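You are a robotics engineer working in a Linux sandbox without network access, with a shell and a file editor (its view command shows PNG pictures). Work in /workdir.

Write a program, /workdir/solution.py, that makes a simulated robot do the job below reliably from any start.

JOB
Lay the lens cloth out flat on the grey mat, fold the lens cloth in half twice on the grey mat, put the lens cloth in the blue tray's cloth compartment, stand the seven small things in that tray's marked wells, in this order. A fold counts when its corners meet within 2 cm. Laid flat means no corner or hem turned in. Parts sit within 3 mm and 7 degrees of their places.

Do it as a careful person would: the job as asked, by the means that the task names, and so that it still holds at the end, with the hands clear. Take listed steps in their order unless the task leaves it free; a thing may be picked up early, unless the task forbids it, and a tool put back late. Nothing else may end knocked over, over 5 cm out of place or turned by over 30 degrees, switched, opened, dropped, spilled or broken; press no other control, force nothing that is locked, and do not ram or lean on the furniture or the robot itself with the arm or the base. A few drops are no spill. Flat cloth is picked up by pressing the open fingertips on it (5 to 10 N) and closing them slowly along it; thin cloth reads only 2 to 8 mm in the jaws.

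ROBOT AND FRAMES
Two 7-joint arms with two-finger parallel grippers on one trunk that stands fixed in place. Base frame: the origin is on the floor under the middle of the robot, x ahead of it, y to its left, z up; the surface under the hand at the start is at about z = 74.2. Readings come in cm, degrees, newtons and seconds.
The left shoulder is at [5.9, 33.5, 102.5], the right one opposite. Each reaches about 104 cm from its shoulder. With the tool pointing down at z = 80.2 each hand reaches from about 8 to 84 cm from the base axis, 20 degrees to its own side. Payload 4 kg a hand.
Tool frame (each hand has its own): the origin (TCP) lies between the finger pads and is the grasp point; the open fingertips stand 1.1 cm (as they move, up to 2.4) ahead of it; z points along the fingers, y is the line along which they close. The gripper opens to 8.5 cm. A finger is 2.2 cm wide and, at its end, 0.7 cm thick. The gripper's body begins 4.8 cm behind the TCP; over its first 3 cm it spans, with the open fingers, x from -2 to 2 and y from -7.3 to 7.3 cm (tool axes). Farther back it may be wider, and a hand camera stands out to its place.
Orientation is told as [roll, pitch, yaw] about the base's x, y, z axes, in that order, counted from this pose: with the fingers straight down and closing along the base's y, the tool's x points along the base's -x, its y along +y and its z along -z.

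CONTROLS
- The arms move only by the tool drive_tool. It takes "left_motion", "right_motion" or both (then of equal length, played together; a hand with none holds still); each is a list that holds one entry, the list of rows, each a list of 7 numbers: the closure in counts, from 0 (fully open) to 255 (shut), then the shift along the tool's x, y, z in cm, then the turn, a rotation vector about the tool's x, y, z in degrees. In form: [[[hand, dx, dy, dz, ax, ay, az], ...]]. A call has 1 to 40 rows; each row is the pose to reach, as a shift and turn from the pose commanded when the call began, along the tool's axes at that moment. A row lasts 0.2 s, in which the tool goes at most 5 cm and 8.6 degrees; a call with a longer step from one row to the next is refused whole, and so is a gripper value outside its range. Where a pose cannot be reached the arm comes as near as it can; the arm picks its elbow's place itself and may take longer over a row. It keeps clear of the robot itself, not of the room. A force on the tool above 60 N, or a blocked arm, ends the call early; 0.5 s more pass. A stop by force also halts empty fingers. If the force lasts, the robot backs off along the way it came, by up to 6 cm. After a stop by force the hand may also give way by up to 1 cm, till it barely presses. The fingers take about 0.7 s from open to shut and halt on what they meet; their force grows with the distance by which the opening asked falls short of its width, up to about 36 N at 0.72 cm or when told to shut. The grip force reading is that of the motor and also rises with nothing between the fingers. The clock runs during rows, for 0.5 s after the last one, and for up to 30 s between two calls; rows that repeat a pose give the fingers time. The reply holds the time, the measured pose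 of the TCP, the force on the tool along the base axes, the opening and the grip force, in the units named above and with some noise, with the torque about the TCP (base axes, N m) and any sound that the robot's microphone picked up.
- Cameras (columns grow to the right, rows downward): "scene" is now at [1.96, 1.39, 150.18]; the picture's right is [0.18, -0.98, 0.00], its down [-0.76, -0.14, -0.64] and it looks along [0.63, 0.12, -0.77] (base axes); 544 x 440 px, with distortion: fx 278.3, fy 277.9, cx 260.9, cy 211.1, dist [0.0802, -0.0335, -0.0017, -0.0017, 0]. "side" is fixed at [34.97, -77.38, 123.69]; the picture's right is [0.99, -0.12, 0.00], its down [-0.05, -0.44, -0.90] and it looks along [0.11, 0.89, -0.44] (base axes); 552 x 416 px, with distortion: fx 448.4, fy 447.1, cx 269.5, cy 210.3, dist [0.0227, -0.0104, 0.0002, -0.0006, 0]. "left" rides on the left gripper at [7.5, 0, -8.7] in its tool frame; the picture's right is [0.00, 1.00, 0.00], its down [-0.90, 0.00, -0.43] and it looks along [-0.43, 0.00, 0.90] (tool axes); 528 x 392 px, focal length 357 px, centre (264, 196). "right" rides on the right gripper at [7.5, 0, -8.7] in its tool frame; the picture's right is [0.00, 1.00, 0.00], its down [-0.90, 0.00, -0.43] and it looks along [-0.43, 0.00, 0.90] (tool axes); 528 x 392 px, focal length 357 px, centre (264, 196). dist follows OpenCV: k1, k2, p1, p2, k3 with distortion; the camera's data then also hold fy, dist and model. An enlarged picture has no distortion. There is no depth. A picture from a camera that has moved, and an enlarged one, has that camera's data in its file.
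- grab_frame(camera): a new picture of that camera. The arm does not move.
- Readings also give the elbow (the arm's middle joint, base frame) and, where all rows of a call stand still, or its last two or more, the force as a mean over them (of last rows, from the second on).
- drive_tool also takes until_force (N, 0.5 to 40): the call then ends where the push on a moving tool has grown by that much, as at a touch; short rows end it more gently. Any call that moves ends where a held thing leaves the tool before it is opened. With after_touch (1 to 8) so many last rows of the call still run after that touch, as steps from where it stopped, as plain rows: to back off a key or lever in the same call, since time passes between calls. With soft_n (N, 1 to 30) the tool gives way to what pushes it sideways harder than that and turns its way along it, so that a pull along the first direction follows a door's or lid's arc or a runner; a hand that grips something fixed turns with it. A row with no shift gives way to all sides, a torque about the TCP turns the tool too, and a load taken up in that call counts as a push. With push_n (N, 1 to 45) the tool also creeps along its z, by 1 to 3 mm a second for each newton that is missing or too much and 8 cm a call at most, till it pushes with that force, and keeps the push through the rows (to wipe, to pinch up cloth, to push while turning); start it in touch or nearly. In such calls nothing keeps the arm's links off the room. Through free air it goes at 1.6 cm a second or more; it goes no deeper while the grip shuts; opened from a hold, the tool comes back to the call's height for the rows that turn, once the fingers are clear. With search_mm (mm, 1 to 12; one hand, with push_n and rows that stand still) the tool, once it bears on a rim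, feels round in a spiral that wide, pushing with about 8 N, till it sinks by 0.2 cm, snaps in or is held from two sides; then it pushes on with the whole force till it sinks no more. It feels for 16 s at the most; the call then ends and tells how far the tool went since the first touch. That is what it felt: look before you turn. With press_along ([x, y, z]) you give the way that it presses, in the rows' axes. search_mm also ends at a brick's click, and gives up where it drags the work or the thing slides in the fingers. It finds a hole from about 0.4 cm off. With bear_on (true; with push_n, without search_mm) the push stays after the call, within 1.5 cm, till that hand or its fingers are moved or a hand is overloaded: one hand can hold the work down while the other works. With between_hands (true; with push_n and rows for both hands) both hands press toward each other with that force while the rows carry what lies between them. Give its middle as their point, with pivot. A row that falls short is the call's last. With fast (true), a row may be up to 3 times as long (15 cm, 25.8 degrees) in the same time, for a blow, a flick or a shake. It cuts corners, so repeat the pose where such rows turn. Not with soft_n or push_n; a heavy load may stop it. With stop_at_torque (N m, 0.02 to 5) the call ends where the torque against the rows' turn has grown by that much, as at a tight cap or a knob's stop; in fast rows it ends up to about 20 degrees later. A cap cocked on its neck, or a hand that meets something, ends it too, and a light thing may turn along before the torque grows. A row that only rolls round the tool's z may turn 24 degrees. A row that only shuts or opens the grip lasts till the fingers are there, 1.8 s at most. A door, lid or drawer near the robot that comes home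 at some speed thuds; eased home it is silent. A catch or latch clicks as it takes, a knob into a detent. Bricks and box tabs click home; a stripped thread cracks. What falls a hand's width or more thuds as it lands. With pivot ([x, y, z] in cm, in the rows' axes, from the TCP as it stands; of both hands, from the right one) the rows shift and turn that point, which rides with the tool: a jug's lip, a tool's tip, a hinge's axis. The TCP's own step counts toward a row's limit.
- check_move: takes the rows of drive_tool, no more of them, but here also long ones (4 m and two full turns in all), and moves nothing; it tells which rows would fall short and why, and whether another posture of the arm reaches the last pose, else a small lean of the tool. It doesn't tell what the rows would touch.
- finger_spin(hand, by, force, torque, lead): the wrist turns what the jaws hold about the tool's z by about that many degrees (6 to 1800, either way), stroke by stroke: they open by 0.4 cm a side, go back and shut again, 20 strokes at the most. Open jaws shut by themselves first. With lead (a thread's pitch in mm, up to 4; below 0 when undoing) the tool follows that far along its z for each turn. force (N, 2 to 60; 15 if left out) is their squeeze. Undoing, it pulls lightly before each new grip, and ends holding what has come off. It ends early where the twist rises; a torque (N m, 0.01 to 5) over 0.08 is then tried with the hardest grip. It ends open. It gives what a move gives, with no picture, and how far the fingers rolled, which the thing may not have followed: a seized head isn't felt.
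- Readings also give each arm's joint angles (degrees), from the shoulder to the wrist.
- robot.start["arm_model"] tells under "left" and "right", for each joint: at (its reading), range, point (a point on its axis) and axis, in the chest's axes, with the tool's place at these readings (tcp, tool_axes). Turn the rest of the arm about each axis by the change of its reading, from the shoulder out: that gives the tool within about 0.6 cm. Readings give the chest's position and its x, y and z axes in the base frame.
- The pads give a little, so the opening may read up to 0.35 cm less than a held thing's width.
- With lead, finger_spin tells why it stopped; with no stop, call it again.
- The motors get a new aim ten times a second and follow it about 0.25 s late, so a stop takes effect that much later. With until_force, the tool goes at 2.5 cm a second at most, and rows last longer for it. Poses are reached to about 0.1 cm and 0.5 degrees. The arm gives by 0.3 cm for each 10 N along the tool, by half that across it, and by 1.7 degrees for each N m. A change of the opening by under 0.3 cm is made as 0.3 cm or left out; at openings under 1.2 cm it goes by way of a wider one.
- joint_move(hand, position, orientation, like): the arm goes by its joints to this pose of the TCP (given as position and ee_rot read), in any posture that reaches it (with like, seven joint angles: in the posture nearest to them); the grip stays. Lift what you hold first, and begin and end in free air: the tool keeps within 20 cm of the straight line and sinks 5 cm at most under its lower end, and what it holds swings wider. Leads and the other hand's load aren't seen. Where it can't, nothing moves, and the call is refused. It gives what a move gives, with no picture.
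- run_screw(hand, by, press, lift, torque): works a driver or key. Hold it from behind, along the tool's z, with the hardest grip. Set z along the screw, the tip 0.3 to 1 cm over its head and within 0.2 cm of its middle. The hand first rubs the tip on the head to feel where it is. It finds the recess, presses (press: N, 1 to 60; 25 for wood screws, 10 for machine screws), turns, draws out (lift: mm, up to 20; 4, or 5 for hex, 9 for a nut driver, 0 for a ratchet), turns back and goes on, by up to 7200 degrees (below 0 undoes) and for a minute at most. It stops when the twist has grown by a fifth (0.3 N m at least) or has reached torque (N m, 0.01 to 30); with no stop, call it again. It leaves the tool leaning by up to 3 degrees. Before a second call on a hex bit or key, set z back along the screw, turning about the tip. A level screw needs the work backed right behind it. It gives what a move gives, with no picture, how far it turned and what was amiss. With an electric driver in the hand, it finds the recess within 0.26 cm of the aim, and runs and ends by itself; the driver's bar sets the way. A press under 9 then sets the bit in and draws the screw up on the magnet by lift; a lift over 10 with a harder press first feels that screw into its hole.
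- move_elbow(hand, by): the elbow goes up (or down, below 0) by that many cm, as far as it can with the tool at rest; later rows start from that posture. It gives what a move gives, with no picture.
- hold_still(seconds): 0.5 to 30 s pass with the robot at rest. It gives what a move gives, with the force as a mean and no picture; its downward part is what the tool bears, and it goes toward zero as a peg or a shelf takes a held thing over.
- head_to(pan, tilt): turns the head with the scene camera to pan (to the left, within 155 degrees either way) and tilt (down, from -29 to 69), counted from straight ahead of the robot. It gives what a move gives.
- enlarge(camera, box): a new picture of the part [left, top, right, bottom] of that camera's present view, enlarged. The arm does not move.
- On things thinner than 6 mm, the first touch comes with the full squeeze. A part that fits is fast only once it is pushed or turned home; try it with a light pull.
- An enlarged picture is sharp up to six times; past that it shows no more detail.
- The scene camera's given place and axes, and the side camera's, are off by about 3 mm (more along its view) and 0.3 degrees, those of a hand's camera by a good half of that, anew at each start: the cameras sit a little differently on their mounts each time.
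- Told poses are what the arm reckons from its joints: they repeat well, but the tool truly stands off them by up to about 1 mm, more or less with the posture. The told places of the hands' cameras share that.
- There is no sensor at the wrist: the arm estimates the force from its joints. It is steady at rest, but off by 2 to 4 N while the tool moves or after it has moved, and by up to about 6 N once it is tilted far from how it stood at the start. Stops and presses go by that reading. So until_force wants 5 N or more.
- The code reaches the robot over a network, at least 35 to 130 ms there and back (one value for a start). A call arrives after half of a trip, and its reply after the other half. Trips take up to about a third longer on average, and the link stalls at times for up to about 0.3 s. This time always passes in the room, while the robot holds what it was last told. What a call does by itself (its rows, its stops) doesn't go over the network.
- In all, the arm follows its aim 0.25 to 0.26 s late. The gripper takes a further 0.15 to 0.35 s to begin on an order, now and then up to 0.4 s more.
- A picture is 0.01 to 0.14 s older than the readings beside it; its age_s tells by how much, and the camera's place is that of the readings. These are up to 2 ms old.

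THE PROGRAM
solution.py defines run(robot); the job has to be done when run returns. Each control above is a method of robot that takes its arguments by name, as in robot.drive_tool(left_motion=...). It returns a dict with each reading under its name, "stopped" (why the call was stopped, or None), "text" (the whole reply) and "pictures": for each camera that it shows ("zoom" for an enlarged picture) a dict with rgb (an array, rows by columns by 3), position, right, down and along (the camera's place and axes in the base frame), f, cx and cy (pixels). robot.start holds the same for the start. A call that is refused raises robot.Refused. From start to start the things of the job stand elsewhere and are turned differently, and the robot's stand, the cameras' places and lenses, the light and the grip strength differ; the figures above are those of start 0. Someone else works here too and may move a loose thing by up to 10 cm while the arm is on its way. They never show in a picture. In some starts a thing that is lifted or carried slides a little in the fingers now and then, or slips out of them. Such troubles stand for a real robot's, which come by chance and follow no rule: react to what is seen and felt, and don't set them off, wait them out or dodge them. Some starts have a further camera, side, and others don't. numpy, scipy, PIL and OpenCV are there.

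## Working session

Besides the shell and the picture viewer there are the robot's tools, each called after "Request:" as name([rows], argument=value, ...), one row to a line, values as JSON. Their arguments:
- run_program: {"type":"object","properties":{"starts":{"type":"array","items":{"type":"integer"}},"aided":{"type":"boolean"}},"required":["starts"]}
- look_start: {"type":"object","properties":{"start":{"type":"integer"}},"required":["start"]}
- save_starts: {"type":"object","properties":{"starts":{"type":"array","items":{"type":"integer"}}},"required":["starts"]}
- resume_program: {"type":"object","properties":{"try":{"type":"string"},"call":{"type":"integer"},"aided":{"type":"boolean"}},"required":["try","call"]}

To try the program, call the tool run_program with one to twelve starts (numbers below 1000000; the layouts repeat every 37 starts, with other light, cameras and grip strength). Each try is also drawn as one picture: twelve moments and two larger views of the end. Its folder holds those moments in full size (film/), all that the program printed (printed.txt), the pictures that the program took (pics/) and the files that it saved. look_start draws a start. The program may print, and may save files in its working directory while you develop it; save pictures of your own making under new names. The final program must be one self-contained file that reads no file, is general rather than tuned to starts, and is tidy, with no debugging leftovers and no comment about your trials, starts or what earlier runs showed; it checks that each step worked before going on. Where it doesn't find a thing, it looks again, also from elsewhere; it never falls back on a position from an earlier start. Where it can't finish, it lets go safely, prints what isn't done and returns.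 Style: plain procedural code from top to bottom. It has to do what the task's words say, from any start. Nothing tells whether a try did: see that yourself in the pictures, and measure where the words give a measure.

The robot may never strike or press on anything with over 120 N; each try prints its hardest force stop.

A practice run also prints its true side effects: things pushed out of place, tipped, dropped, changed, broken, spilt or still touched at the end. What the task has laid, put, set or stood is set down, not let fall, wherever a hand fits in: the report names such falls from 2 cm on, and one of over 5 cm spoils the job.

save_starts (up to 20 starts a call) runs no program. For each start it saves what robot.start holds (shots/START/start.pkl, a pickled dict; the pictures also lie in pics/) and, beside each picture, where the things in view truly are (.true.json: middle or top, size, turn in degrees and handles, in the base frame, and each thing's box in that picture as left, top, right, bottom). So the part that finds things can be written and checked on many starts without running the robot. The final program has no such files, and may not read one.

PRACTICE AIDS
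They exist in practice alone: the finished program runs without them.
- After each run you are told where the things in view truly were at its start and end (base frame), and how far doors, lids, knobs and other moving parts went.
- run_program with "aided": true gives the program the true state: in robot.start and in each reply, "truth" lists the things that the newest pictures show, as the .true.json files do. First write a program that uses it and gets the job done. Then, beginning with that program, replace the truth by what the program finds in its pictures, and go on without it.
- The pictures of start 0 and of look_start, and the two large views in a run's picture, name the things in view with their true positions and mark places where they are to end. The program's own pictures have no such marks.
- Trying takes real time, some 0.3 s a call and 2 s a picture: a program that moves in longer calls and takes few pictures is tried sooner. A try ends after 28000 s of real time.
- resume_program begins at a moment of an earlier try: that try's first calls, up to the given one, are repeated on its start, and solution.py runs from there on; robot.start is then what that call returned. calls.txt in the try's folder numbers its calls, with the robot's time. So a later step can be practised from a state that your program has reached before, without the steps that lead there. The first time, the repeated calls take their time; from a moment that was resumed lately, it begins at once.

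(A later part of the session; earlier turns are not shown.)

```bash
cd /workdir; for d in runs/091_*; do echo == $d; cut -c1-170 $d/log.txt | grep -v "^   ear .* w 3.9\|^   ear .* w 4.0" | head -42; done
```

```text
== runs/091_start1036
#26 t=60 rt=81 TIPTEST
#37 t=78 rt=107 look left (array([35.9, 38.6]), np.True_, np.float32(0.4438134)) [(None, None)]
#40 t=87 rt=117 take left True 1.92
#46 t=100 rt=134 set_down left True 2.96
#59 t=128 rt=168 look right (array([45.6,  3.6]), np.True_, np.float32(0.38641083)) [(None, None)]
#62 t=138 rt=176 take right True 1.92
#68 t=151 rt=194 put_in_well right True 2.96
#68 t=151 rt=194 torch True
#78 t=168 rt=218 look left (array([45.5, 31.5]), np.True_, np.float32(0.5678955)) [(None, None)]
#81 t=177 rt=227 take left True 1.28
#87 t=192 rt=249 set_down left True 2.28
#88 t=201 rt=258 TIPPED lens brush
#99 t=224 rt=294 look left None [(None, None)]
#110 t=250 rt=334 look left None [(None, None)]
#136 t=303 rt=425 look right (array([40.5,  4. ]), np.False_, np.float32(0.38003102)) [(None, None)]
#139 t=314 rt=435 take right True 1.28
#145 t=327 rt=453 set_down right True 2.36
#148 t=337 rt=464 take right True 1.28
#154 t=352 rt=483 stand_up right True 3.48
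#167 t=377 rt=514 look right (array([44.9,  4.2]), np.True_, np.float32(0.32503378)) [(None, None)]
#170 t=386 rt=523 take right True 1.28
#176 t=401 rt=541 put_in_well right True 2.24
#176 t=401 rt=541 STOWED True
== runs/091_start1038
#26 t=62 rt=85 EARTEST
#99 t=233 rt=726 EAR before 0.9 {(1, 1): 0, (-1, 1): np.float64(4.6), (-1, -1): np.float64(2.2), (1, -1): 0}
   ear r 240.9 [58.21, -0.09, 76.69] -226 [0. 0.] F [0.8, 3.2, 1.6] w 0.0 32.7 stopped in row 6 (right hand): the force on the tool changed by as much as was asked; the 
   ear l 249.9 [41.82, 16.79, 76.86] -93 [-0.  0.] F [-0.7, 0.5, 1.0] w 0.15 41.2 
   ear l 253.9 [38.23, 22.46, 77.17] -93 [-0.  0.] F [2.6, -0.8, -2.3] w 0.15 40.9 
#111 t=262 rt=791 EAR after 0.79 {(1, 1): np.float64(2.1), (-1, 1): np.float64(1.3), (-1, -1): np.float64(3.0), (1, -1): np.float64(0.1)}
#122 t=294 rt=845 EAR before 0.95 {(1, 1): 0, (-1, 1): np.float64(1.4), (-1, -1): np.float64(1.8), (1, -1): 0}
   ear l 302.6 [54.98, 8.64, 76.71] -135 [-0. -0.] F [0.8, 0.0, 1.4] w 0.0 32.7 stopped in row 6 (left hand): the force on the tool changed by as much as was asked; the c
   ear r 310.3 [36.81, -9.47, 76.92] -225 [ 0. -0.] F [1.3, 1.6, 1.8] w 0.09 40.9 
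   ear r 312.9 [34.05, -12.25, 77.2] -225 [0. 0.] F [2.6, 2.3, 2.1] w 0.09 40.4 
#134 t=320 rt=908 EAR after 0.92 {(1, 1): 0, (-1, 1): np.float64(2.1), (-1, -1): np.float64(0.4), (1, -1): np.float64(1.1)}
#134 t=320 rt=908 EAR before 0.92 {(1, 1): 0, (-1, 1): np.float64(2.1), (-1, -1): np.float64(0.4), (1, -1): np.float64(1.1)}
   ear r 326.8 [54.22, -2.33, 76.72] -225 [-0.  0.] F [1.1, 2.8, 1.1] w 0.0 33.5 stopped in row 6 (right hand): the force on the tool changed by as much as was asked; the
   ear l 337.5 [36.72, 15.6, 76.96] -315 [-0. -0.] F [0.3, -0.1, 0.9] w 0.12 40.9 
   ear l 340.3 [33.57, 18.59, 77.18] -315 [-0. -0.] F [0.6, 0.2, -1.3] w 0.12 40.4 
#146 t=350 rt=969 EAR after 0.9 {(1, 1): np.float64(1.1), (-1, 1): np.float64(0.2), (-1, -1): np.float64(0.9), (1, -1): 0}
#146 t=350 rt=969 stopped
== runs/091_start1039
#26 t=62 rt=87 EARTEST
#98 t=245 rt=733 EAR before 0.88 {(1, 1): np.float64(1.2), (-1, 1): np.float64(0.2), (-1, -1): 0, (1, -1): np.float64(1.1)}
   ear r 252.2 [46.45, -10.72, 76.71] -287 [ 0. -0.] F [-1.7, -0.3, 0.4] w 0.0 27.1 stopped in row 5 (right hand): the force on the tool changed by as much as was asked; 
   ear l 262.6 [65.95, 7.28, 76.84] -225 [-0. -0.] F [-0.2, -0.2, 1.2] w 0.0 28.7 
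   ear l 265.2 [67.95, 10.55, 77.26] -225 [-0. -0.] F [1.4, 0.2, 1.8] w 0.0 28.8 
#110 t=274 rt=787 EAR after 0.89 {(1, 1): np.float64(1.6), (-1, 1): np.float64(0.2), (-1, -1): 0, (1, -1): np.float64(1.2)}
#110 t=274 rt=787 EAR before 0.89 {(1, 1): np.float64(1.6), (-1, 1): np.float64(0.2), (-1, -1): 0, (1, -1): np.float64(1.2)}
   ear r 280.3 [46.7, -10.65, 76.72] -285 [0. 0.] F [-2.8, 0.0, 1.7] w 0.0 27.7 stopped in row 6 (right hand): the force on the tool changed by as much as was asked; the 
   ear l 288.7 [64.9, 7.67, 77.02] -225 [0. 0.] F [1.0, 0.3, 2.0] w 0.0 28.5 
   ear l 291.6 [67.8, 10.59, 77.15] -225 [0. 0.] F [0.3, -0.2, -0.9] w 0.0 28.3 
#122 t=299 rt=835 EAR after 0.89 {(1, 1): np.float64(1.7), (-1, 1): np.float64(0.4), (-1, -1): 0, (1, -1): np.float64(1.2)}
#122 t=299 rt=835 EAR before 0.89 {(1, 1): np.float64(1.7), (-1, 1): np.float64(0.4), (-1, -1): 0, (1, -1): np.float64(1.2)}
   ear r 306.1 [46.88, -10.67, 76.72] -285 [-0. -0.] F [-1.7, 1.0, 3.7] w 0.0 27.8 stopped in row 5 (right hand): the force on the tool changed by as much as was asked; t
   ear l 314.6 [65.14, 7.24, 76.91] -225 [ 0. -0.] F [1.1, -0.4, 0.8] w 0.16 36.0 
   ear l 317.4 [67.81, 10.56, 77.22] -225 [ 0. -0.] F [-0.8, -0.5, 1.1] w 0.16 35.9 
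#134 t=325 rt=889 EAR after 0.84 {(1, 1): np.float64(0.4), (-1, 1): np.float64(0.8), (-1, -1): 0, (1, -1): np.float64(2.3)}
#134 t=325 rt=889 stopped
== runs/091_start1040
#26 t=67 rt=90 TIPTEST
#36 t=84 rt=113 look left (array([32.3, 17.9]), np.True_, np.float32(0.4644065)) [(None, None)]
#39 t=93 rt=122 take left True 1.27
#45 t=106 rt=143 set_down left True 2.23
#47 t=117 rt=154 TIPPED lens brush
#58 t=138 rt=186 look left None [(None, None)]
#69 t=160 rt=215 look left None [(None, None)]
#95 t=210 rt=303 look left None [(None, None)]
#122 t=265 rt=401 look left None [(None, None)]
#149 t=327 rt=501 look right (array([39.5, -2.7]), np.False_, np.float32(0.4174864)) [(None, None)]
#154 t=342 rt=515 take right False 3.01
#181 t=399 rt=599 look right (array([34.9,  1.7]), np.False_, np.float32(0.42287263)) [(None, None)]
#184 t=410 rt=609 take right True 1.27
#190 t=425 rt=626 set_down right True 2.36
#193 t=435 rt=635 take right True 1.27
    #195 drive_tool stopped in row 19 (right hand): the held thing left the tool; the commanded pose is now the measured one
#199 t=448 rt=649 stand_up right True 3.47
#212 t=473 rt=677 look right (array([40. ,  4.5]), np.False_, np.float32(0.42637885)) [(None, None)]
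#215 t=486 rt=689 take right True 1.27
#221 t=501 rt=708 set_down right True 2.36
#224 t=514 rt=720 take right True 1.27
#230 t=528 rt=736 stand_up right True 3.47
#243 t=557 rt=768 look right (array([44.3, -0.2]), np.True_, np.float32(0.32350925)) [(None, None)]
#246 t=568 rt=776 take right True 1.27
#252 t=582 rt=794 put_in_well right True 2.23
#252 t=582 rt=794 STOWED True
== runs/091_start1043
#26 t=63 rt=89 EARTEST
#83 t=194 rt=638 EAR before 0.8 {(1, 1): np.float64(3.0), (-1, 1): 0, (-1, -1): np.float64(3.5), (1, -1): np.float64(0.2)}
   ear l 201.3 [65.94, -1.57, 76.71] -128 [ 0. -0.] F [-1.4, 1.7, 1.8] w 0.0 33.5 stopped in row 6 (left hand): the force on the tool changed by as much as was asked; the
   ear r 209.3 [50.92, -20.83, 76.9] -223 [0. 0.] F [-0.7, 0.8, 1.5] w 0.0 33.6 
   ear r 212.7 [45.92, -22.9, 77.28] -223 [0. 0.] F [0.6, 0.3, 1.0] w 0.0 33.5 
#95 t=220 rt=696 EAR after 0.81 {(1, 1): np.float64(3.0), (-1, 1): 0, (-1, -1): np.float64(3.4), (1, -1): np.float64(0.2)}
#95 t=220 rt=696 EAR before 0.81 {(1, 1): np.float64(3.0), (-1, 1): 0, (-1, -1): np.float64(3.4), (1, -1): np.float64(0.2)}
   ear l 226.8 [65.87, -1.6, 76.74] -127 [ 0. -0.] F [-1.2, 0.2, 0.5] w 0.0 33.8 stopped in row 6 (left hand): the force on the tool changed by as much as was asked; the 
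   ear r 235.3 [50.85, -20.99, 76.84] -223 [-0.  0.] F [0.6, 0.1, 1.5] w 0.0 33.3 
   ear r 238.6 [45.96, -22.85, 77.22] -223 [-0.  0.] F [1.8, 1.5, 1.1] w 0.0 33.9 
#107 t=246 rt=753 EAR after 0.8 {(1, 1): np.float64(3.0), (-1, 1): 0, (-1, -1): np.float64(3.4), (1, -1): np.float64(0.2)}
#107 t=246 rt=753 EAR before 0.8 {(1, 1): np.float64(3.0), (-1, 1): 0, (-1, -1): np.float64(3.4), (1, -1): np.float64(0.2)}
   ear l 254.4 [65.83, -1.76, 76.73] -129 [ 0. -0.] F [0.6, -0.1, 0.9] w 0.0 33.6 stopped in row 5 (left hand): the force on the tool changed by as much as was asked; the
   ear r 261.4 [50.69, -20.4, 76.96] -223 [0. 0.] F [2.3, -0.5, 1.3] w 0.0 33.9 
   ear r 264.8 [45.98, -22.9, 77.17] -223 [0. 0.] F [0.8, 1.3, 0.8] w 0.0 33.3 
#119 t=273 rt=807 EAR after 0.81 {(1, 1): np.float64(3.0), (-1, 1): 0, (-1, -1): np.float64(3.4), (1, -1): np.float64(0.2)}
#119 t=273 rt=807 stopped
== runs/091_start1044
#26 t=59 rt=80 TIPTEST
#37 t=76 rt=106 look left (array([38.1, 39.7]), np.True_, np.float32(0.40182045)) [(None, None)]
#40 t=84 rt=115 take left True 1.92
#46 t=97 rt=135 set_down left True 2.93
#59 t=126 rt=172 look right (array([45.3,  3.6]), np.True_, np.float32(0.34662414)) [(None, None)]
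#62 t=137 rt=184 take right True 1.92
#68 t=150 rt=201 put_in_well right True 2.93
#68 t=150 rt=201 torch True
#78 t=166 rt=224 look left (array([40.1, 31.9]), np.True_, np.float32(0.5175279)) [(None, None)]
#81 t=175 rt=233 take left True 1.27
#87 t=187 rt=250 set_down left True 2.35
#88 t=196 rt=261 TIPPED lens brush
#99 t=217 rt=297 look left None [(None, None)]
#110 t=240 rt=331 look left None [(None, None)]
#136 t=288 rt=419 look left None [(None, None)]
#163 t=338 rt=508 look left None [(None, None)]
#190 t=387 rt=589 look left None [(None, None)]
#217 t=438 rt=674 look left None [(None, None)]
#244 t=493 rt=758 look right None [(None, None)]
#271 t=551 rt=844 look right None [(None, None)]
#298 t=606 rt=924 look right None [(None, None)]
#298 t=606 rt=924 STOWED False
== runs/091_start1047
#26 t=68 rt=94 TIPTEST
#36 t=85 rt=120 look left (array([39.8, 11.3]), np.True_, np.float32(0.5677984)) [(None, None)]
#39 t=95 rt=132 take left True 1.27
#45 t=108 rt=152 set_down left True 2.36
#47 t=119 rt=165 TIPPED lens brush
#61 t=151 rt=215 look right (array([40.7, -6. ]), np.False_, np.float32(0.39232913)) [(None, None)]
#64 t=161 rt=227 take right True 1.27
#70 t=174 rt=246 set_down right True 2.36
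#73 t=185 rt=259 take right True 1.27
#79 t=198 rt=279 stand_up right True 3.44
#92 t=223 rt=319 look right (array([42.7, -0.6]), np.True_, np.float32(0.32781878)) [(None, None)]
#95 t=232 rt=330 take right True 1.27
#101 t=250 rt=361 put_in_well right True 2.24
#101 t=250 rt=361 STOWED True
== runs/091_start1050
#26 t=67 rt=90 TIPTEST
#36 t=83 rt=114 look left (array([37.3, 14.8]), np.True_, np.float32(0.4819273)) [(None, None)]
#39 t=92 rt=123 take left True 1.27
#45 t=105 rt=143 set_down left True 2.25
#47 t=115 rt=155 TIPPED lens brush
#58 t=136 rt=186 look left (array([24.2, 35.9]), np.False_, np.float32(0.18813772)) [(None, None)]
#58 t=136 rt=186 STOWED False
== runs/091_start1053
#26 t=62 rt=84 EARTEST
#98 t=237 rt=715 EAR before 0.87 {(1, 1): np.float64(1.1), (-1, 1): np.float64(0.3), (-1, -1): np.float64(2.9), (1, -1): 0}
   ear l 244.8 [46.25, 9.3, 76.7] -140 [0. 0.] F [1.8, 1.3, 0.7] w 0.0 24.5 stopped in row 6 (left hand): the force on the tool changed by as much as was asked; the c
   ear r 253.7 [26.87, -6.77, 76.99] -229 [-0. -0.] F [-0.1, 0.3, 1.9] w 0.15 30.6 
   ear r 256.9 [23.68, -10.55, 77.14] -229 [-0.  0.] F [1.1, -0.8, 0.0] w 0.15 31.0 
#110 t=265 rt=769 EAR after 0.88 {(1, 1): np.float64(0.4), (-1, 1): np.float64(1.0), (-1, -1): np.float64(0.5), (1, -1): np.float64(1.0)}
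#110 t=265 rt=769 EAR before 0.88 {(1, 1): np.float64(0.4), (-1, 1): np.float64(1.0), (-1, -1): np.float64(0.5), (1, -1): np.float64(1.0)}
   ear r 273.5 [43.95, -1.41, 76.72] -224 [-0.  0.] F [-0.9, -0.3, 2.5] w 0.0 25.0 stopped in row 6 (right hand): the force on the tool changed by as much as was asked; t
   ear l 285.2 [25.1, 15.88, 77.18] -300 [ 8. 14.] F [-0.1, 1.2, 0.9] w 0.0 25.4 
   ear l 288.1 [23.0, 19.3, 77.33] -300 [ 8. 14.] F [0.3, -0.1, -0.9] w 0.0 24.9 
#122 t=299 rt=825 EAR after 0.88 {(1, 1): np.float64(0.4), (-1, 1): np.float64(1.0), (-1, -1): np.float64(0.5), (1, -1): np.float64(1.0)}
#122 t=299 rt=825 EAR before 0.88 {(1, 1): np.float64(0.4), (-1, 1): np.float64(1.0), (-1, -1): np.float64(0.5), (1, -1): np.float64(1.0)}
   ear r 306.7 [43.94, -1.46, 76.71] -224 [ 0. -0.] F [1.0, 0.9, 2.9] w 0.0 24.7 stopped in row 5 (right hand): the force on the tool changed by as much as was asked; the
   ear l 317.4 [25.15, 15.84, 77.13] -300 [ 8. 14.] F [1.0, 1.3, -0.1] w 0.0 24.9 
   ear l 320.3 [23.02, 19.3, 77.45] -300 [ 8. 14.] F [0.9, 1.3, -1.1] w 0.0 24.8 
#134 t=330 rt=881 EAR after 0.88 {(1, 1): np.float64(0.4), (-1, 1): np.float64(1.0), (-1, -1): np.float64(0.5), (1, -1): np.float64(1.0)}
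#134 t=330 rt=881 stopped
== runs/091_start1056
#26 t=65 rt=91 TIPTEST
#37 t=82 rt=116 look left (array([46.4, 24.2]), np.True_, np.float32(0.48309883)) [(None, None)]
#40 t=90 rt=126 take left True 1.92
#46 t=103 rt=146 set_down left True 2.96
#59 t=132 rt=185 look right (array([47.4,  0.5]), np.True_, np.float32(0.34585574)) [(None, None)]
#62 t=142 rt=195 take right True 1.92
#68 t=155 rt=212 put_in_well right True 2.96
#68 t=155 rt=212 torch True
#78 t=171 rt=236 look left (array([37.5, 19.2]), np.True_, np.float32(0.5680321)) [(None, None)]
#81 t=180 rt=246 take left True 1.28
#87 t=192 rt=263 set_down left True 2.28
#88 t=200 rt=272 TIPPED lens brush
#99 t=223 rt=310 look left None [(None, None)]
#110 t=244 rt=342 look left None [(None, None)]
#136 t=294 rt=436 look right (array([42.3,  1.3]), np.False_, np.float32(0.4323717)) [(None, None)]
#139 t=304 rt=446 take right True 1.28
#145 t=317 rt=464 set_down right True 2.36
#148 t=326 rt=474 take right True 1.28
#154 t=340 rt=493 stand_up right True 3.48
#167 t=364 rt=527 look right (array([46.7,  1.3]), np.True_, np.float32(0.27114376)) [(None, None)]
#170 t=374 rt=536 take right True 1.28
#174 t=385 rt=550 put_in_well right False 1.32
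#180 t=397 rt=567 set_down right True 2.28
#193 t=422 rt=598 look right (array([44.5,  0.7]), np.False_, np.float32(0.3718303)) [(None, None)]
#193 t=422 rt=598 STOWED False
== runs/091_start1059
#26 t=61 rt=82 TIPTEST
#36 t=77 rt=105 look left (array([30.2, 27.7]), np.True_, np.float32(0.44627443)) [(None, None)]
#39 t=87 rt=114 take left True 1.28
#45 t=100 rt=135 set_down left True 2.36
#47 t=110 rt=146 TIPPED lens brush
#58 t=132 rt=180 look left None [(None, None)]
#75 t=172 rt=241 look left None [(None, None)]
#102 t=227 rt=350 look left None [(None, None)]
#129 t=295 rt=465 look right (array([ 53.7, -23.8]), np.False_, np.float32(0.20254959)) [(None, None)]
#134 t=309 rt=479 take right False 3.0
== runs/091_start1062
#26 t=63 rt=86 EARTEST
#68 t=155 rt=415 EAR before 0.89 {(1, 1): np.float64(0.0), (-1, 1): np.float64(0.6), (-1, -1): 0, (1, -1): np.float64(3.4)}
   ear l 167.7 [38.34, -4.18, 76.69] -373 [-0. -0.] F [1.1, -0.1, 2.0] w 0.0 24.9 stopped in row 5 (left hand): the force on the tool changed by as much as was asked; the
   ear r 178.1 [56.36, -21.21, 76.89] -132 [ 0. -0.] F [0.6, 0.8, 0.6] w 0.08 32.7 
   ear r 181.5 [60.67, -24.44, 77.24] -132 [ 0. -0.] F [-1.3, 2.3, 0.1] w 0.08 32.3 
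#80 t=193 rt=513 EAR after 0.9 {(1, 1): np.float64(0.4), (-1, 1): np.float64(0.3), (-1, -1): np.float64(1.0), (1, -1): 0}
#80 t=193 rt=513 EAR before 0.9 {(1, 1): np.float64(0.4), (-1, 1): np.float64(0.3), (-1, -1): np.float64(1.0), (1, -1): 0}
#83 t=195 rt=518 EAR after 0.9 {(1, 1): np.float64(0.4), (-1, 1): np.float64(0.3), (-1, -1): np.float64(1.0), (1, -1): 0}
#83 t=195 rt=518 EAR before 0.9 {(1, 1): np.float64(0.4), (-1, 1): np.float64(0.3), (-1, -1): np.float64(1.0), (1, -1): 0}
#86 t=196 rt=522 EAR after 0.9 {(1, 1): np.float64(0.4), (-1, 1): np.float64(0.3), (-1, -1): np.float64(1.0), (1, -1): 0}
#86 t=196 rt=522 stopped
```

```bash
cd /workdir/dev; ls -la; cat mk.sh; cat chk.py; cat base.py
```

```text
total 776
drwxr-xr-x 2 agent agent  4096 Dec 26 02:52 .
drwxr-xr-x 7 agent agent  4096 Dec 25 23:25 ..
-rw-r--r-- 1 agent agent   331 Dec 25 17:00 b1.py
-rw-r--r-- 1 agent agent   171 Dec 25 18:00 b2.py
-rw-r--r-- 1 agent agent   669 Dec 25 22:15 b3.py
-rw-r--r-- 1 agent agent  8996 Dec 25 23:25 base.py
-rw-r--r-- 1 agent agent  7087 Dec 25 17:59 bench.py
-rw-r--r-- 1 agent agent  3612 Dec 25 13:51 cam.py
-rw-r--r-- 1 agent agent   639 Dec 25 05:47 chk.py
-rw-r--r-- 1 agent agent 21595 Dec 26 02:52 cloth.py
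-rw-r--r-- 1 agent agent 17624 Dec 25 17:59 cloth_069.py
-rw-r--r-- 1 agent agent 20234 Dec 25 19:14 cloth_071.py
-rw-r--r-- 1 agent agent 21430 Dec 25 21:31 cloth_075.py
-rw-r--r-- 1 agent agent 19747 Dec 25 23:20 cloth_088.py
-rw-r--r-- 1 agent agent  1181 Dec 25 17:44 cv0.py
-rw-r--r-- 1 agent agent  3842 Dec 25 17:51 cv1.py
-rw-r--r-- 1 agent agent  2029 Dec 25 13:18 dbg.py
-rw-r--r-- 1 agent agent  2001 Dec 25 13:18 dcloth.py
-rw-r--r-- 1 agent agent  3647 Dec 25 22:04 dfold.py
-rw-r--r-- 1 agent agent  2288 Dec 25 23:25 dlog.py
-rw-r--r-- 1 agent agent  2052 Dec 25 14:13 dthings.py
-rw-r--r-- 1 agent agent  1421 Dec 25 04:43 e1.py
-rw-r--r-- 1 agent agent  1269 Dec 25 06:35 e10.py
-rw-r--r-- 1 agent agent  2105 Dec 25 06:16 e11.py
-rw-r--r-- 1 agent agent  1520 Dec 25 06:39 e12.py
-rw-r--r-- 1 agent agent  1199 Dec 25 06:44 e13.py
-rw-r--r-- 1 agent agent  1966 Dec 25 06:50 e14.py
-rw-r--r-- 1 agent agent  1076 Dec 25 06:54 e15.py
-rw-r--r-- 1 agent agent  1715 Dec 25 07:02 e16.py
-rw-r--r-- 1 agent agent  1199 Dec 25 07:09 e17.py
-rw-r--r-- 1 agent agent  1317 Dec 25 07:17 e18.py
-rw-r--r-- 1 agent agent   867 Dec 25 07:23 e19.py
-rw-r--r-- 1 agent agent  1395 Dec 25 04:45 e2.py
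-rw-r--r-- 1 agent agent   885 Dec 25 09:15 e20.py
-rw-r--r-- 1 agent agent  1900 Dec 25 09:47 e21.py
-rw-r--r-- 1 agent agent  2188 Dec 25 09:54 e22.py
-rw-r--r-- 1 agent agent  3320 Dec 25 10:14 e23.py
-rw-r--r-- 1 agent agent  1941 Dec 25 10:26 e24.py
-rw-r--r-- 1 agent agent  1773 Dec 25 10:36 e25.py
-rw-r--r-- 1 agent agent  1973 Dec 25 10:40 e26.py
-rw-r--r-- 1 agent agent   868 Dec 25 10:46 e27.py
-rw-r--r-- 1 agent agent  1869 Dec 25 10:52 e28.py
-rw-r--r-- 1 agent agent  2249 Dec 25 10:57 e29.py
-rw-r--r-- 1 agent agent  2454 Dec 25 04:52 e3.py
-rw-r--r-- 1 agent agent   855 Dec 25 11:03 e30.py
-rw-r--r-- 1 agent agent   642 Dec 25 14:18 e31.py
-rw-r--r-- 1 agent agent   836 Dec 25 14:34 e32.py
-rw-r--r-- 1 agent agent   634 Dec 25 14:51 e33.py
-rw-r--r-- 1 agent agent   604 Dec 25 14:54 e34.py
-rw-r--r-- 1 agent agent   306 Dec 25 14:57 e35.py
-rw-r--r-- 1 agent agent   787 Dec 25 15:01 e36.py
-rw-r--r-- 1 agent agent   428 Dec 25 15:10 e37.py
-rw-r--r-- 1 agent agent   518 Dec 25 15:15 e38.py
-rw-r--r-- 1 agent agent   961 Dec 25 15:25 e39.py
-rw-r--r-- 1 agent agent  4714 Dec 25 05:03 e4.py
-rw-r--r-- 1 agent agent   777 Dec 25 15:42 e40.py
-rw-r--r-- 1 agent agent   901 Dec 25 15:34 e41.py
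-rw-r--r-- 1 agent agent   805 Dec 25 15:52 e42.py
-rw-r--r-- 1 agent agent   636 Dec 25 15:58 e43.py
-rw-r--r-- 1 agent agent  1593 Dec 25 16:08 e44.py
-rw-r--r-- 1 agent agent  1318 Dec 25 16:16 e45.py
-rw-r--r-- 1 agent agent   500 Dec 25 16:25 e46.py
-rw-r--r-- 1 agent agent   563 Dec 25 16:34 e47.py
-rw-r--r-- 1 agent agent   650 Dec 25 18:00 e48.py
-rw-r--r-- 1 agent agent  2005 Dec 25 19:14 e49.py
-rw-r--r-- 1 agent agent  1330 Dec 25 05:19 e5.py
-rw-r--r-- 1 agent agent  5340 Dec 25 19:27 e50.py
-rw-r--r-- 1 agent agent  4926 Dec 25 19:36 e51.py
-rw-r--r-- 1 agent agent  2863 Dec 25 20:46 e52.py
-rw-r--r-- 1 agent agent  3247 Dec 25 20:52 e53.py
-rw-r--r-- 1 agent agent  1101 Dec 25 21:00 e54.py
-rw-r--r-- 1 agent agent  1222 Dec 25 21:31 e55.py
-rw-r--r-- 1 agent agent  1282 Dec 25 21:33 e56.py
-rw-r--r-- 1 agent agent  1096 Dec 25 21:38 e57.py
-rw-r--r-- 1 agent agent   505 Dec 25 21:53 e58.py
-rw-r--r-- 1 agent agent   327 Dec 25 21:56 e59.py
-rw-r--r-- 1 agent agent  2036 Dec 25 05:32 e6.py
-rw-r--r-- 1 agent agent  2328 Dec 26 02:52 e60.py
-rw-r--r-- 1 agent agent  1684 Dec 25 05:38 e7.py
-rw-r--r-- 1 agent agent  2456 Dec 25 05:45 e8.py
-rw-r--r-- 1 agent agent  1557 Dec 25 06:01 e9.py
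-rw-r--r-- 1 agent agent  1346 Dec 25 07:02 ecommon.py
-rw-r--r-- 1 agent agent   945 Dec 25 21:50 ehead.py
-rw-r--r-- 1 agent agent  2246 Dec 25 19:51 fake.py
-rw-r--r-- 1 agent agent  2036 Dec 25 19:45 fl.py
-rw-r--r-- 1 agent agent  1372 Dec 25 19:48 fl2.py
-rw-r--r-- 1 agent agent 16457 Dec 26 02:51 fold.py
-rw-r--r-- 1 agent agent  6518 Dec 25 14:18 fold_041.py
-rw-r--r-- 1 agent agent  4517 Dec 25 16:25 fold_060.py
-rw-r--r-- 1 agent agent  8891 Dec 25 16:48 fold_067.py
-rw-r--r-- 1 agent agent 10689 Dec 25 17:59 fold_069.py
-rw-r--r-- 1 agent agent 15760 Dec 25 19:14 fold_071.py
-rw-r--r-- 1 agent agent 12221 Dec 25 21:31 fold_075.py
-rw-r--r-- 1 agent agent 16144 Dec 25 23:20 fold_088.py
-rw-r--r-- 1 agent agent  7163 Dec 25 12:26 fold_old.py
-rw-r--r-- 1 agent agent   786 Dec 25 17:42 fs.py
-rw-r--r-- 1 agent agent   282 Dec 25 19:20 l.sh
-rw-r--r-- 1 agent agent   180 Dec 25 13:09 lib.py
-rw-r--r-- 1 agent agent   106 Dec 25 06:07 log.sh
-rw-r--r-- 1 agent agent  3059 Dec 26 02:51 main.py
-rw-r--r-- 1 agent agent  1981 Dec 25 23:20 main_088.py
-rw-r--r-- 1 agent agent   138 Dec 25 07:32 mk.sh
-rw-r--r-- 1 agent agent   659 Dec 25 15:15 ms.py
-rw-r--r-- 1 agent agent  1018 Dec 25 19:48 reach2.py
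-rw-r--r-- 1 agent agent   563 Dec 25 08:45 replay.py
-rw-r--r-- 1 agent agent   915 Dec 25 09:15 rs.py
-rw-r--r-- 1 agent agent   858 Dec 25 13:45 rt.py
-rw-r--r-- 1 agent agent  1160 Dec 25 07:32 s1.py
-rw-r--r-- 1 agent agent   482 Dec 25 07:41 s2.py
-rw-r--r-- 1 agent agent   299 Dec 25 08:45 s3.py
-rw-r--r-- 1 agent agent  2321 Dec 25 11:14 s4.py
-rw-r--r-- 1 agent agent  3859 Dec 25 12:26 s5.py
-rw-r--r-- 1 agent agent   256 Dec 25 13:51 s6.py
-rw-r--r-- 1 agent agent 14227 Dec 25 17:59 see.py
-rw-r--r-- 1 agent agent  1242 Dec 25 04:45 sheet.py
-rw-r--r-- 1 agent agent   572 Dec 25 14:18 sheet2.py
-rw-r--r-- 1 agent agent   549 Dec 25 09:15 ss.py
-rw-r--r-- 1 agent agent   941 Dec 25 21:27 t_act.py
-rw-r--r-- 1 agent agent   596 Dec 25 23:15 t_all.py
-rw-r--r-- 1 agent agent  2688 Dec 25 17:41 t_apex.py
-rw-r--r-- 1 agent agent   789 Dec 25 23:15 t_bias.py
-rw-r--r-- 1 agent agent  1840 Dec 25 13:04 t_col.py
-rw-r--r-- 1 agent agent  1025 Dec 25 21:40 t_f1.py
-rw-r--r-- 1 agent agent  1365 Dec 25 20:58 t_f2.py
-rw-r--r-- 1 agent agent  1594 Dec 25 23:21 t_lay.py
-rw-r--r-- 1 agent agent  1349 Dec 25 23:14 t_pred.py
-rw-r--r-- 1 agent agent  1395 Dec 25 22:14 t_rc.py
-rw-r--r-- 1 agent agent  1820 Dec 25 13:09 t_see.py
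-rw-r--r-- 1 agent agent  1188 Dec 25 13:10 t_see2.py
-rw-r--r-- 1 agent agent  1709 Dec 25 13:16 t_see3.py
-rw-r--r-- 1 agent agent  1901 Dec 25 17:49 t_skew.py
-rw-r--r-- 1 agent agent   649 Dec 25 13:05 t_well.py
-rw-r--r-- 1 agent agent  1649 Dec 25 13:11 t_well2.py
-rw-r--r-- 1 agent agent 10940 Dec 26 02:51 things.py
-rw-r--r-- 1 agent agent   335 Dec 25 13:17 tobs.py
-rw-r--r-- 1 agent agent   413 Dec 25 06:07 truths.py
-rw-r--r-- 1 agent agent   780 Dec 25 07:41 vs.py
-rw-r--r-- 1 agent agent   373 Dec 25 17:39 vv.py
-rw-r--r-- 1 agent agent  1785 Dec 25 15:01 x0.py
-rw-r--r-- 1 agent agent  4344 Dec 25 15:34 x1.py
-rw-r--r-- 1 agent agent  2295 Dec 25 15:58 x2.py
cd /workdir; F=""; for f in "$@"; do F="$F dev/$f.py"; done; cat dev/base.py dev/cam.py dev/bench.py $F > solution.py; python3 dev/chk.py
import sys,ast,builtins,symtable
src=open('/workdir/solution.py').read()
top=symtable.symtable(src,'s','exec')
defined={s.get_name() for s in top.get_symbols() if s.is_assigned() or s.is_imported() or s.is_namespace()}|set(dir(builtins))
used=set()
def walk(t):
    for s in t.get_symbols():
        if s.is_referenced() and (s.is_global() or t is top):
            used.add(s.get_name())
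            if s.get_name() not in defined: print('UNDEFINED',s.get_name(),'in',t.get_name())
    for c in t.get_children(): walk(c)
walk(top)
if len(sys.argv)>1: print('unused',sorted(defined-used-set(dir(builtins))))
print('lines',src.count('\n'))
import itertools
import math
import re
import time

import cv2
import numpy as np
from scipy import ndimage, optimize, signal
from scipy.spatial.transform import Rotation as Rot

HANDS = ("left", "right")
CAMERAS = ("left", "right", "scene")
OTHER = {"left": "right", "right": "left"}
SIDE = {"left": 1, "right": -1}
SHOULDER = {"left": np.array([6.0, 33.0, 102.5]), "right": np.array([6.0, -33.0, 102.5])}
UPPER_ARM, FOREARM, WRIST_TO_TCP = 42.08, 31.43, 30.95
ARM_SPAN = (25.0, 71.0)
WRIST_SWING = 160.0
FULL_OPENING = 8.53
TABLE_TOP = 74.0
MAT_TOP = 74.2
MAT_HALF = 19.0
WHITE_OVER_MAT = np.array([2.22, 2.14, 1.99])
CLOTH_SIDE = 30.0
CELL = 0.2
PINCH_OPENING = 5.5
FOLDING_TIME = 10000.0
UP = np.array([0.0, 0.0, 1.0])
S = {}


# ---------------------------------------------------------------- geometry

def vec(*parts):
    return np.concatenate([np.ravel(p) for p in parts]).astype(float)


def norm(v):
    return float(np.linalg.norm(v))


def unit(v):
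    return np.asarray(v, float) / (norm(v) + 1e-12)


def heading(v):
    return math.degrees(math.atan2(v[1], v[0]))


def toward(degrees):
    return vec(math.cos(math.radians(degrees)), math.sin(math.radians(degrees)))


def left_of(v):
    return vec(-v[1], v[0])


def wrap(degrees, period=360.0):
    return (degrees + period / 2) % period - period / 2


def tool_axes(yaw, lean=(0.0, 0.0)):
    """Tool axes for a yaw and a lean (a level vector in degrees: where the fingers point)."""
    tilt = Rot.from_rotvec([lean[1], -lean[0], 0.0], degrees=True)
    return (tilt * Rot.from_euler("z", yaw, degrees=True)).as_matrix() @ np.diag([-1.0, 1.0, -1.0])


def angle_between(a, b):
    return math.degrees(math.acos(np.clip((np.trace(a.T @ b) - 1) / 2, -1, 1)))


# ---------------------------------------------------------------- arms

def note(reply):
    S["now"] = reply
    return reply


def pos(hand):
    return vec(S["now"][hand + "_position"])


def axes(hand):
    return Rot.from_euler("xyz", S["now"][hand + "_ee_rot"], degrees=True).as_matrix() @ tool_axes(0)


def width(hand):
    return S["now"][hand + "_grip_width"]


def bearing(hand, p):
    return heading(p[:2] - SHOULDER[hand][:2])


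def attitude(hand):
    """Present yaw (unwound as the wrist joint stands) and lean."""
    R = axes(hand)
    lean = unit(R[:2, 2]) * math.degrees(math.acos(np.clip(-R[2, 2], -1, 1)))
    yaw = heading(-(tool_axes(0) @ tool_axes(0, lean).T @ R)[:, 0])
    wrist = S["now"][hand + "_joint angles"][6]
    expected = bearing(hand, pos(hand)) - 180 + (wrist if hand == "right" else -wrist)
    return expected + wrap(yaw - expected), lean


def wrist_yaw(hand, p, yaw):
    """The same yaw, unwound into the wrist's range at p."""
    middle = bearing(hand, p) - 180
    return middle + wrap(yaw - middle)


def swing(hand, p, yaw):
    """How far the wrist is turned from the middle of its range."""
    return yaw - bearing(hand, p) + 180


def wrist_place(p, lean):
    a = math.radians(norm(lean))
    return p - WRIST_TO_TCP * vec(math.sin(a) * unit(lean), -math.cos(a))


def arm_points(hand, p, lean):
    """Points along the forearm and the hand, with the elbow up."""
    wrist = wrist_place(p, lean_to_reach(hand, p, lean))
    out, span = unit(wrist - SHOULDER[hand]), norm(wrist - SHOULDER[hand])
    along = (UPPER_ARM ** 2 - FOREARM ** 2 + span ** 2) / (2 * span)
    elbow = SHOULDER[hand] + along * out + math.sqrt(max(UPPER_ARM ** 2 - along ** 2, 0)) * unit(UP - out[2] * out)
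    return np.r_[np.linspace(elbow, wrist, 8), np.linspace(wrist, 0.75 * p + 0.25 * wrist, 8)]


def arms_apart(plans):
    """The least distance between the two arms' middle lines at their planned places on the bench."""
    a, b = (arm_points(h, vec(plans[h]["xy"], 76.5), plans[h]["lean"]) for h in HANDS)
    return np.linalg.norm(a[:, None] - b, axis=-1).min()


def overreach(hand, p, lean):
    """By how much the wrist would be too far from the shoulder (above 0) or too near it (below 0)."""
    span = norm(wrist_place(p, lean) - SHOULDER[hand])
    return span - np.clip(span, *ARM_SPAN)


def lean_to_reach(hand, p, lean=(0.0, 0.0)):
    """The lean, with as much more of it to or from the shoulder as the arm needs to get to p."""
    lean = vec(lean)
    sign = np.sign(overreach(hand, p, lean))
    if not sign:
        return lean
    out, least, most = sign * toward(bearing(hand, p)), 0.0, max(80 - norm(lean), 1.0)
    for _ in range(11):
        more = (least + most) / 2
        least, most = (more, most) if sign * overreach(hand, p, lean + more * out) > 0 else (least, more)
    return lean + most * out


def counts(opening):
    return float(np.clip(255 * (1 - opening / FULL_OPENING), 0, 255))


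def play(paths, **options):
    """Plays rows given per hand as (position, axes, opening) in the base frame."""
    first, total = 0, len(next(iter(paths.values())))
    while first < total:
        gap = max(max(norm(path[first][0] - pos(h)) / 4.7, angle_between(path[first][1], axes(h)) / 8.2)
                  for h, path in paths.items())
        lead = min(int(gap), 20)
        motions = {}
        for hand, path in paths.items():
            p0, R0 = pos(hand), axes(hand)
            rows = [vec(counts(g), R0.T @ (p - p0), Rot.from_matrix(R0.T @ R).as_rotvec(degrees=True))
                    for p, R, g in path[first:first + 40 - lead]]
            rows = [vec(rows[0][0], rows[0][1:] * (k + 1) / (lead + 1)) for k in range(lead)] + rows
            motions[hand + "_motion"] = [[row.tolist() for row in rows]]
            S["opening"][hand] = FULL_OPENING * (1 - rows[-1][0] / 255)
        stopped = note(S["robot"].drive_tool(**motions, **options))["stopped"] or ""
        if stopped and "left the tool" not in stopped:
            return stopped
        row = re.search(r"row (\d+)", stopped)
        first += max(int(row.group(1)) - lead, 1) if row else 40 - lead
    return None


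def move(routes, step=4.5, turn=7.8, rest=0, **options):
    """Moves hands together through waypoints: dicts with any of p, yaw, lean, opening, step."""
    at = {h: dict(zip(("yaw", "lean"), attitude(h)), p=pos(h), opening=S["opening"][h]) for h in routes}
    paths = {h: [] for h in routes}

    def between(h, a, b, t):
        p = a["p"] + t * (b["p"] - a["p"])
        lean = lean_to_reach(h, p, a["lean"] + t * (b["lean"] - a["lean"]))
        return p, tool_axes(a["yaw"] + t * (b["yaw"] - a["yaw"]), lean), b["opening"]

    for ways in zip(*routes.values()):
        to = {h: {**at[h], "step": step, **way} for h, way in zip(routes, ways)}
        ts = np.linspace(0, 1, 41)
        effort = np.zeros(40)
        for h in routes:
            to[h]["p"], to[h]["lean"] = vec(to[h]["p"]), vec(to[h]["lean"])
            poses = [between(h, at[h], to[h], t) for t in ts]
            effort = np.maximum(effort, [max(norm(b[0] - a[0]) / to[h]["step"], angle_between(a[1], b[1]) / turn, 1e-6)
                                         for a, b in zip(poses, poses[1:])])
        done = vec(0, np.cumsum(effort))
        for t in np.interp(np.linspace(0, done[-1], math.ceil(done[-1]) + 1)[1:], done, ts):
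            for h in routes:
                paths[h].append(between(h, at[h], to[h], t))
        at = to
    return play({h: path + [path[-1]] * rest for h, path in paths.items()}, **options)


def go(hand, *ways, **options):
    return move({hand: ways}, **options)


def begin(robot):
    S.update(robot=robot, now=robot.start, began=time.time(), opening={h: FULL_OPENING for h in HANDS},
             eye=vec(robot.start["pictures"]["scene"]["position"][:2]), gaze=vec(0, 0), mount=np.zeros(6),
             white={camera: 200.0 for camera in CAMERAS}, loose=[], stowed=[])


def settle_posture(hand, p, yaw):
    """Goes by the joints to an upright, elbow-up posture."""
    side = 1 if hand == "right" else -1
    b = bearing(hand, p)
    like = [side * b, 20, 0, 85, 0, 75, side * wrap(yaw - b + 180)]
    try:
        note(S["robot"].joint_move(hand=hand, position=p.tolist(), orientation=[0, 0, wrap(yaw)], like=like))
    except S["robot"].Refused:
        note(S["robot"].move_elbow(hand=hand, by=20))


def tip_ahead(opening):
    """How far the fingertips stand ahead of the TCP."""
    return 2.4 - 5.7 * (0.9945 - math.sqrt(1 - (opening / 11.4 - 0.1045) ** 2))


def gripper_gap(p, R, opening, balls):
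    """The least gap between the gripper at a pose and balls given as rows of x, y, z, radius."""
    if not len(balls):
        return 99.0
    half = opening / 2
    boxes = np.array([[-1.1, 1.1, half + 0.8, -2.0, 2.4], [-1.9, 1.9, min(half + 3.2, 7.3), -4.8, -1.5],
                      [-2.0, 2.0, 7.3, -7.8, -4.8], [-4.5, 4.5, 4.5, -35.0, -7.8], [0.0, 9.2, 2.5, -11.0, -7.0]])
    x, y, z = ((balls[:, :3] - p) @ R).T[:, :, None]
    outside = np.maximum([np.maximum(boxes[:, 0] - x, x - boxes[:, 1]), abs(y) - boxes[:, 2],
                          np.maximum(boxes[:, 3] - z, z - boxes[:, 4])], 0)
    return float((np.linalg.norm(outside, axis=0) - balls[:, 3:]).min())
```

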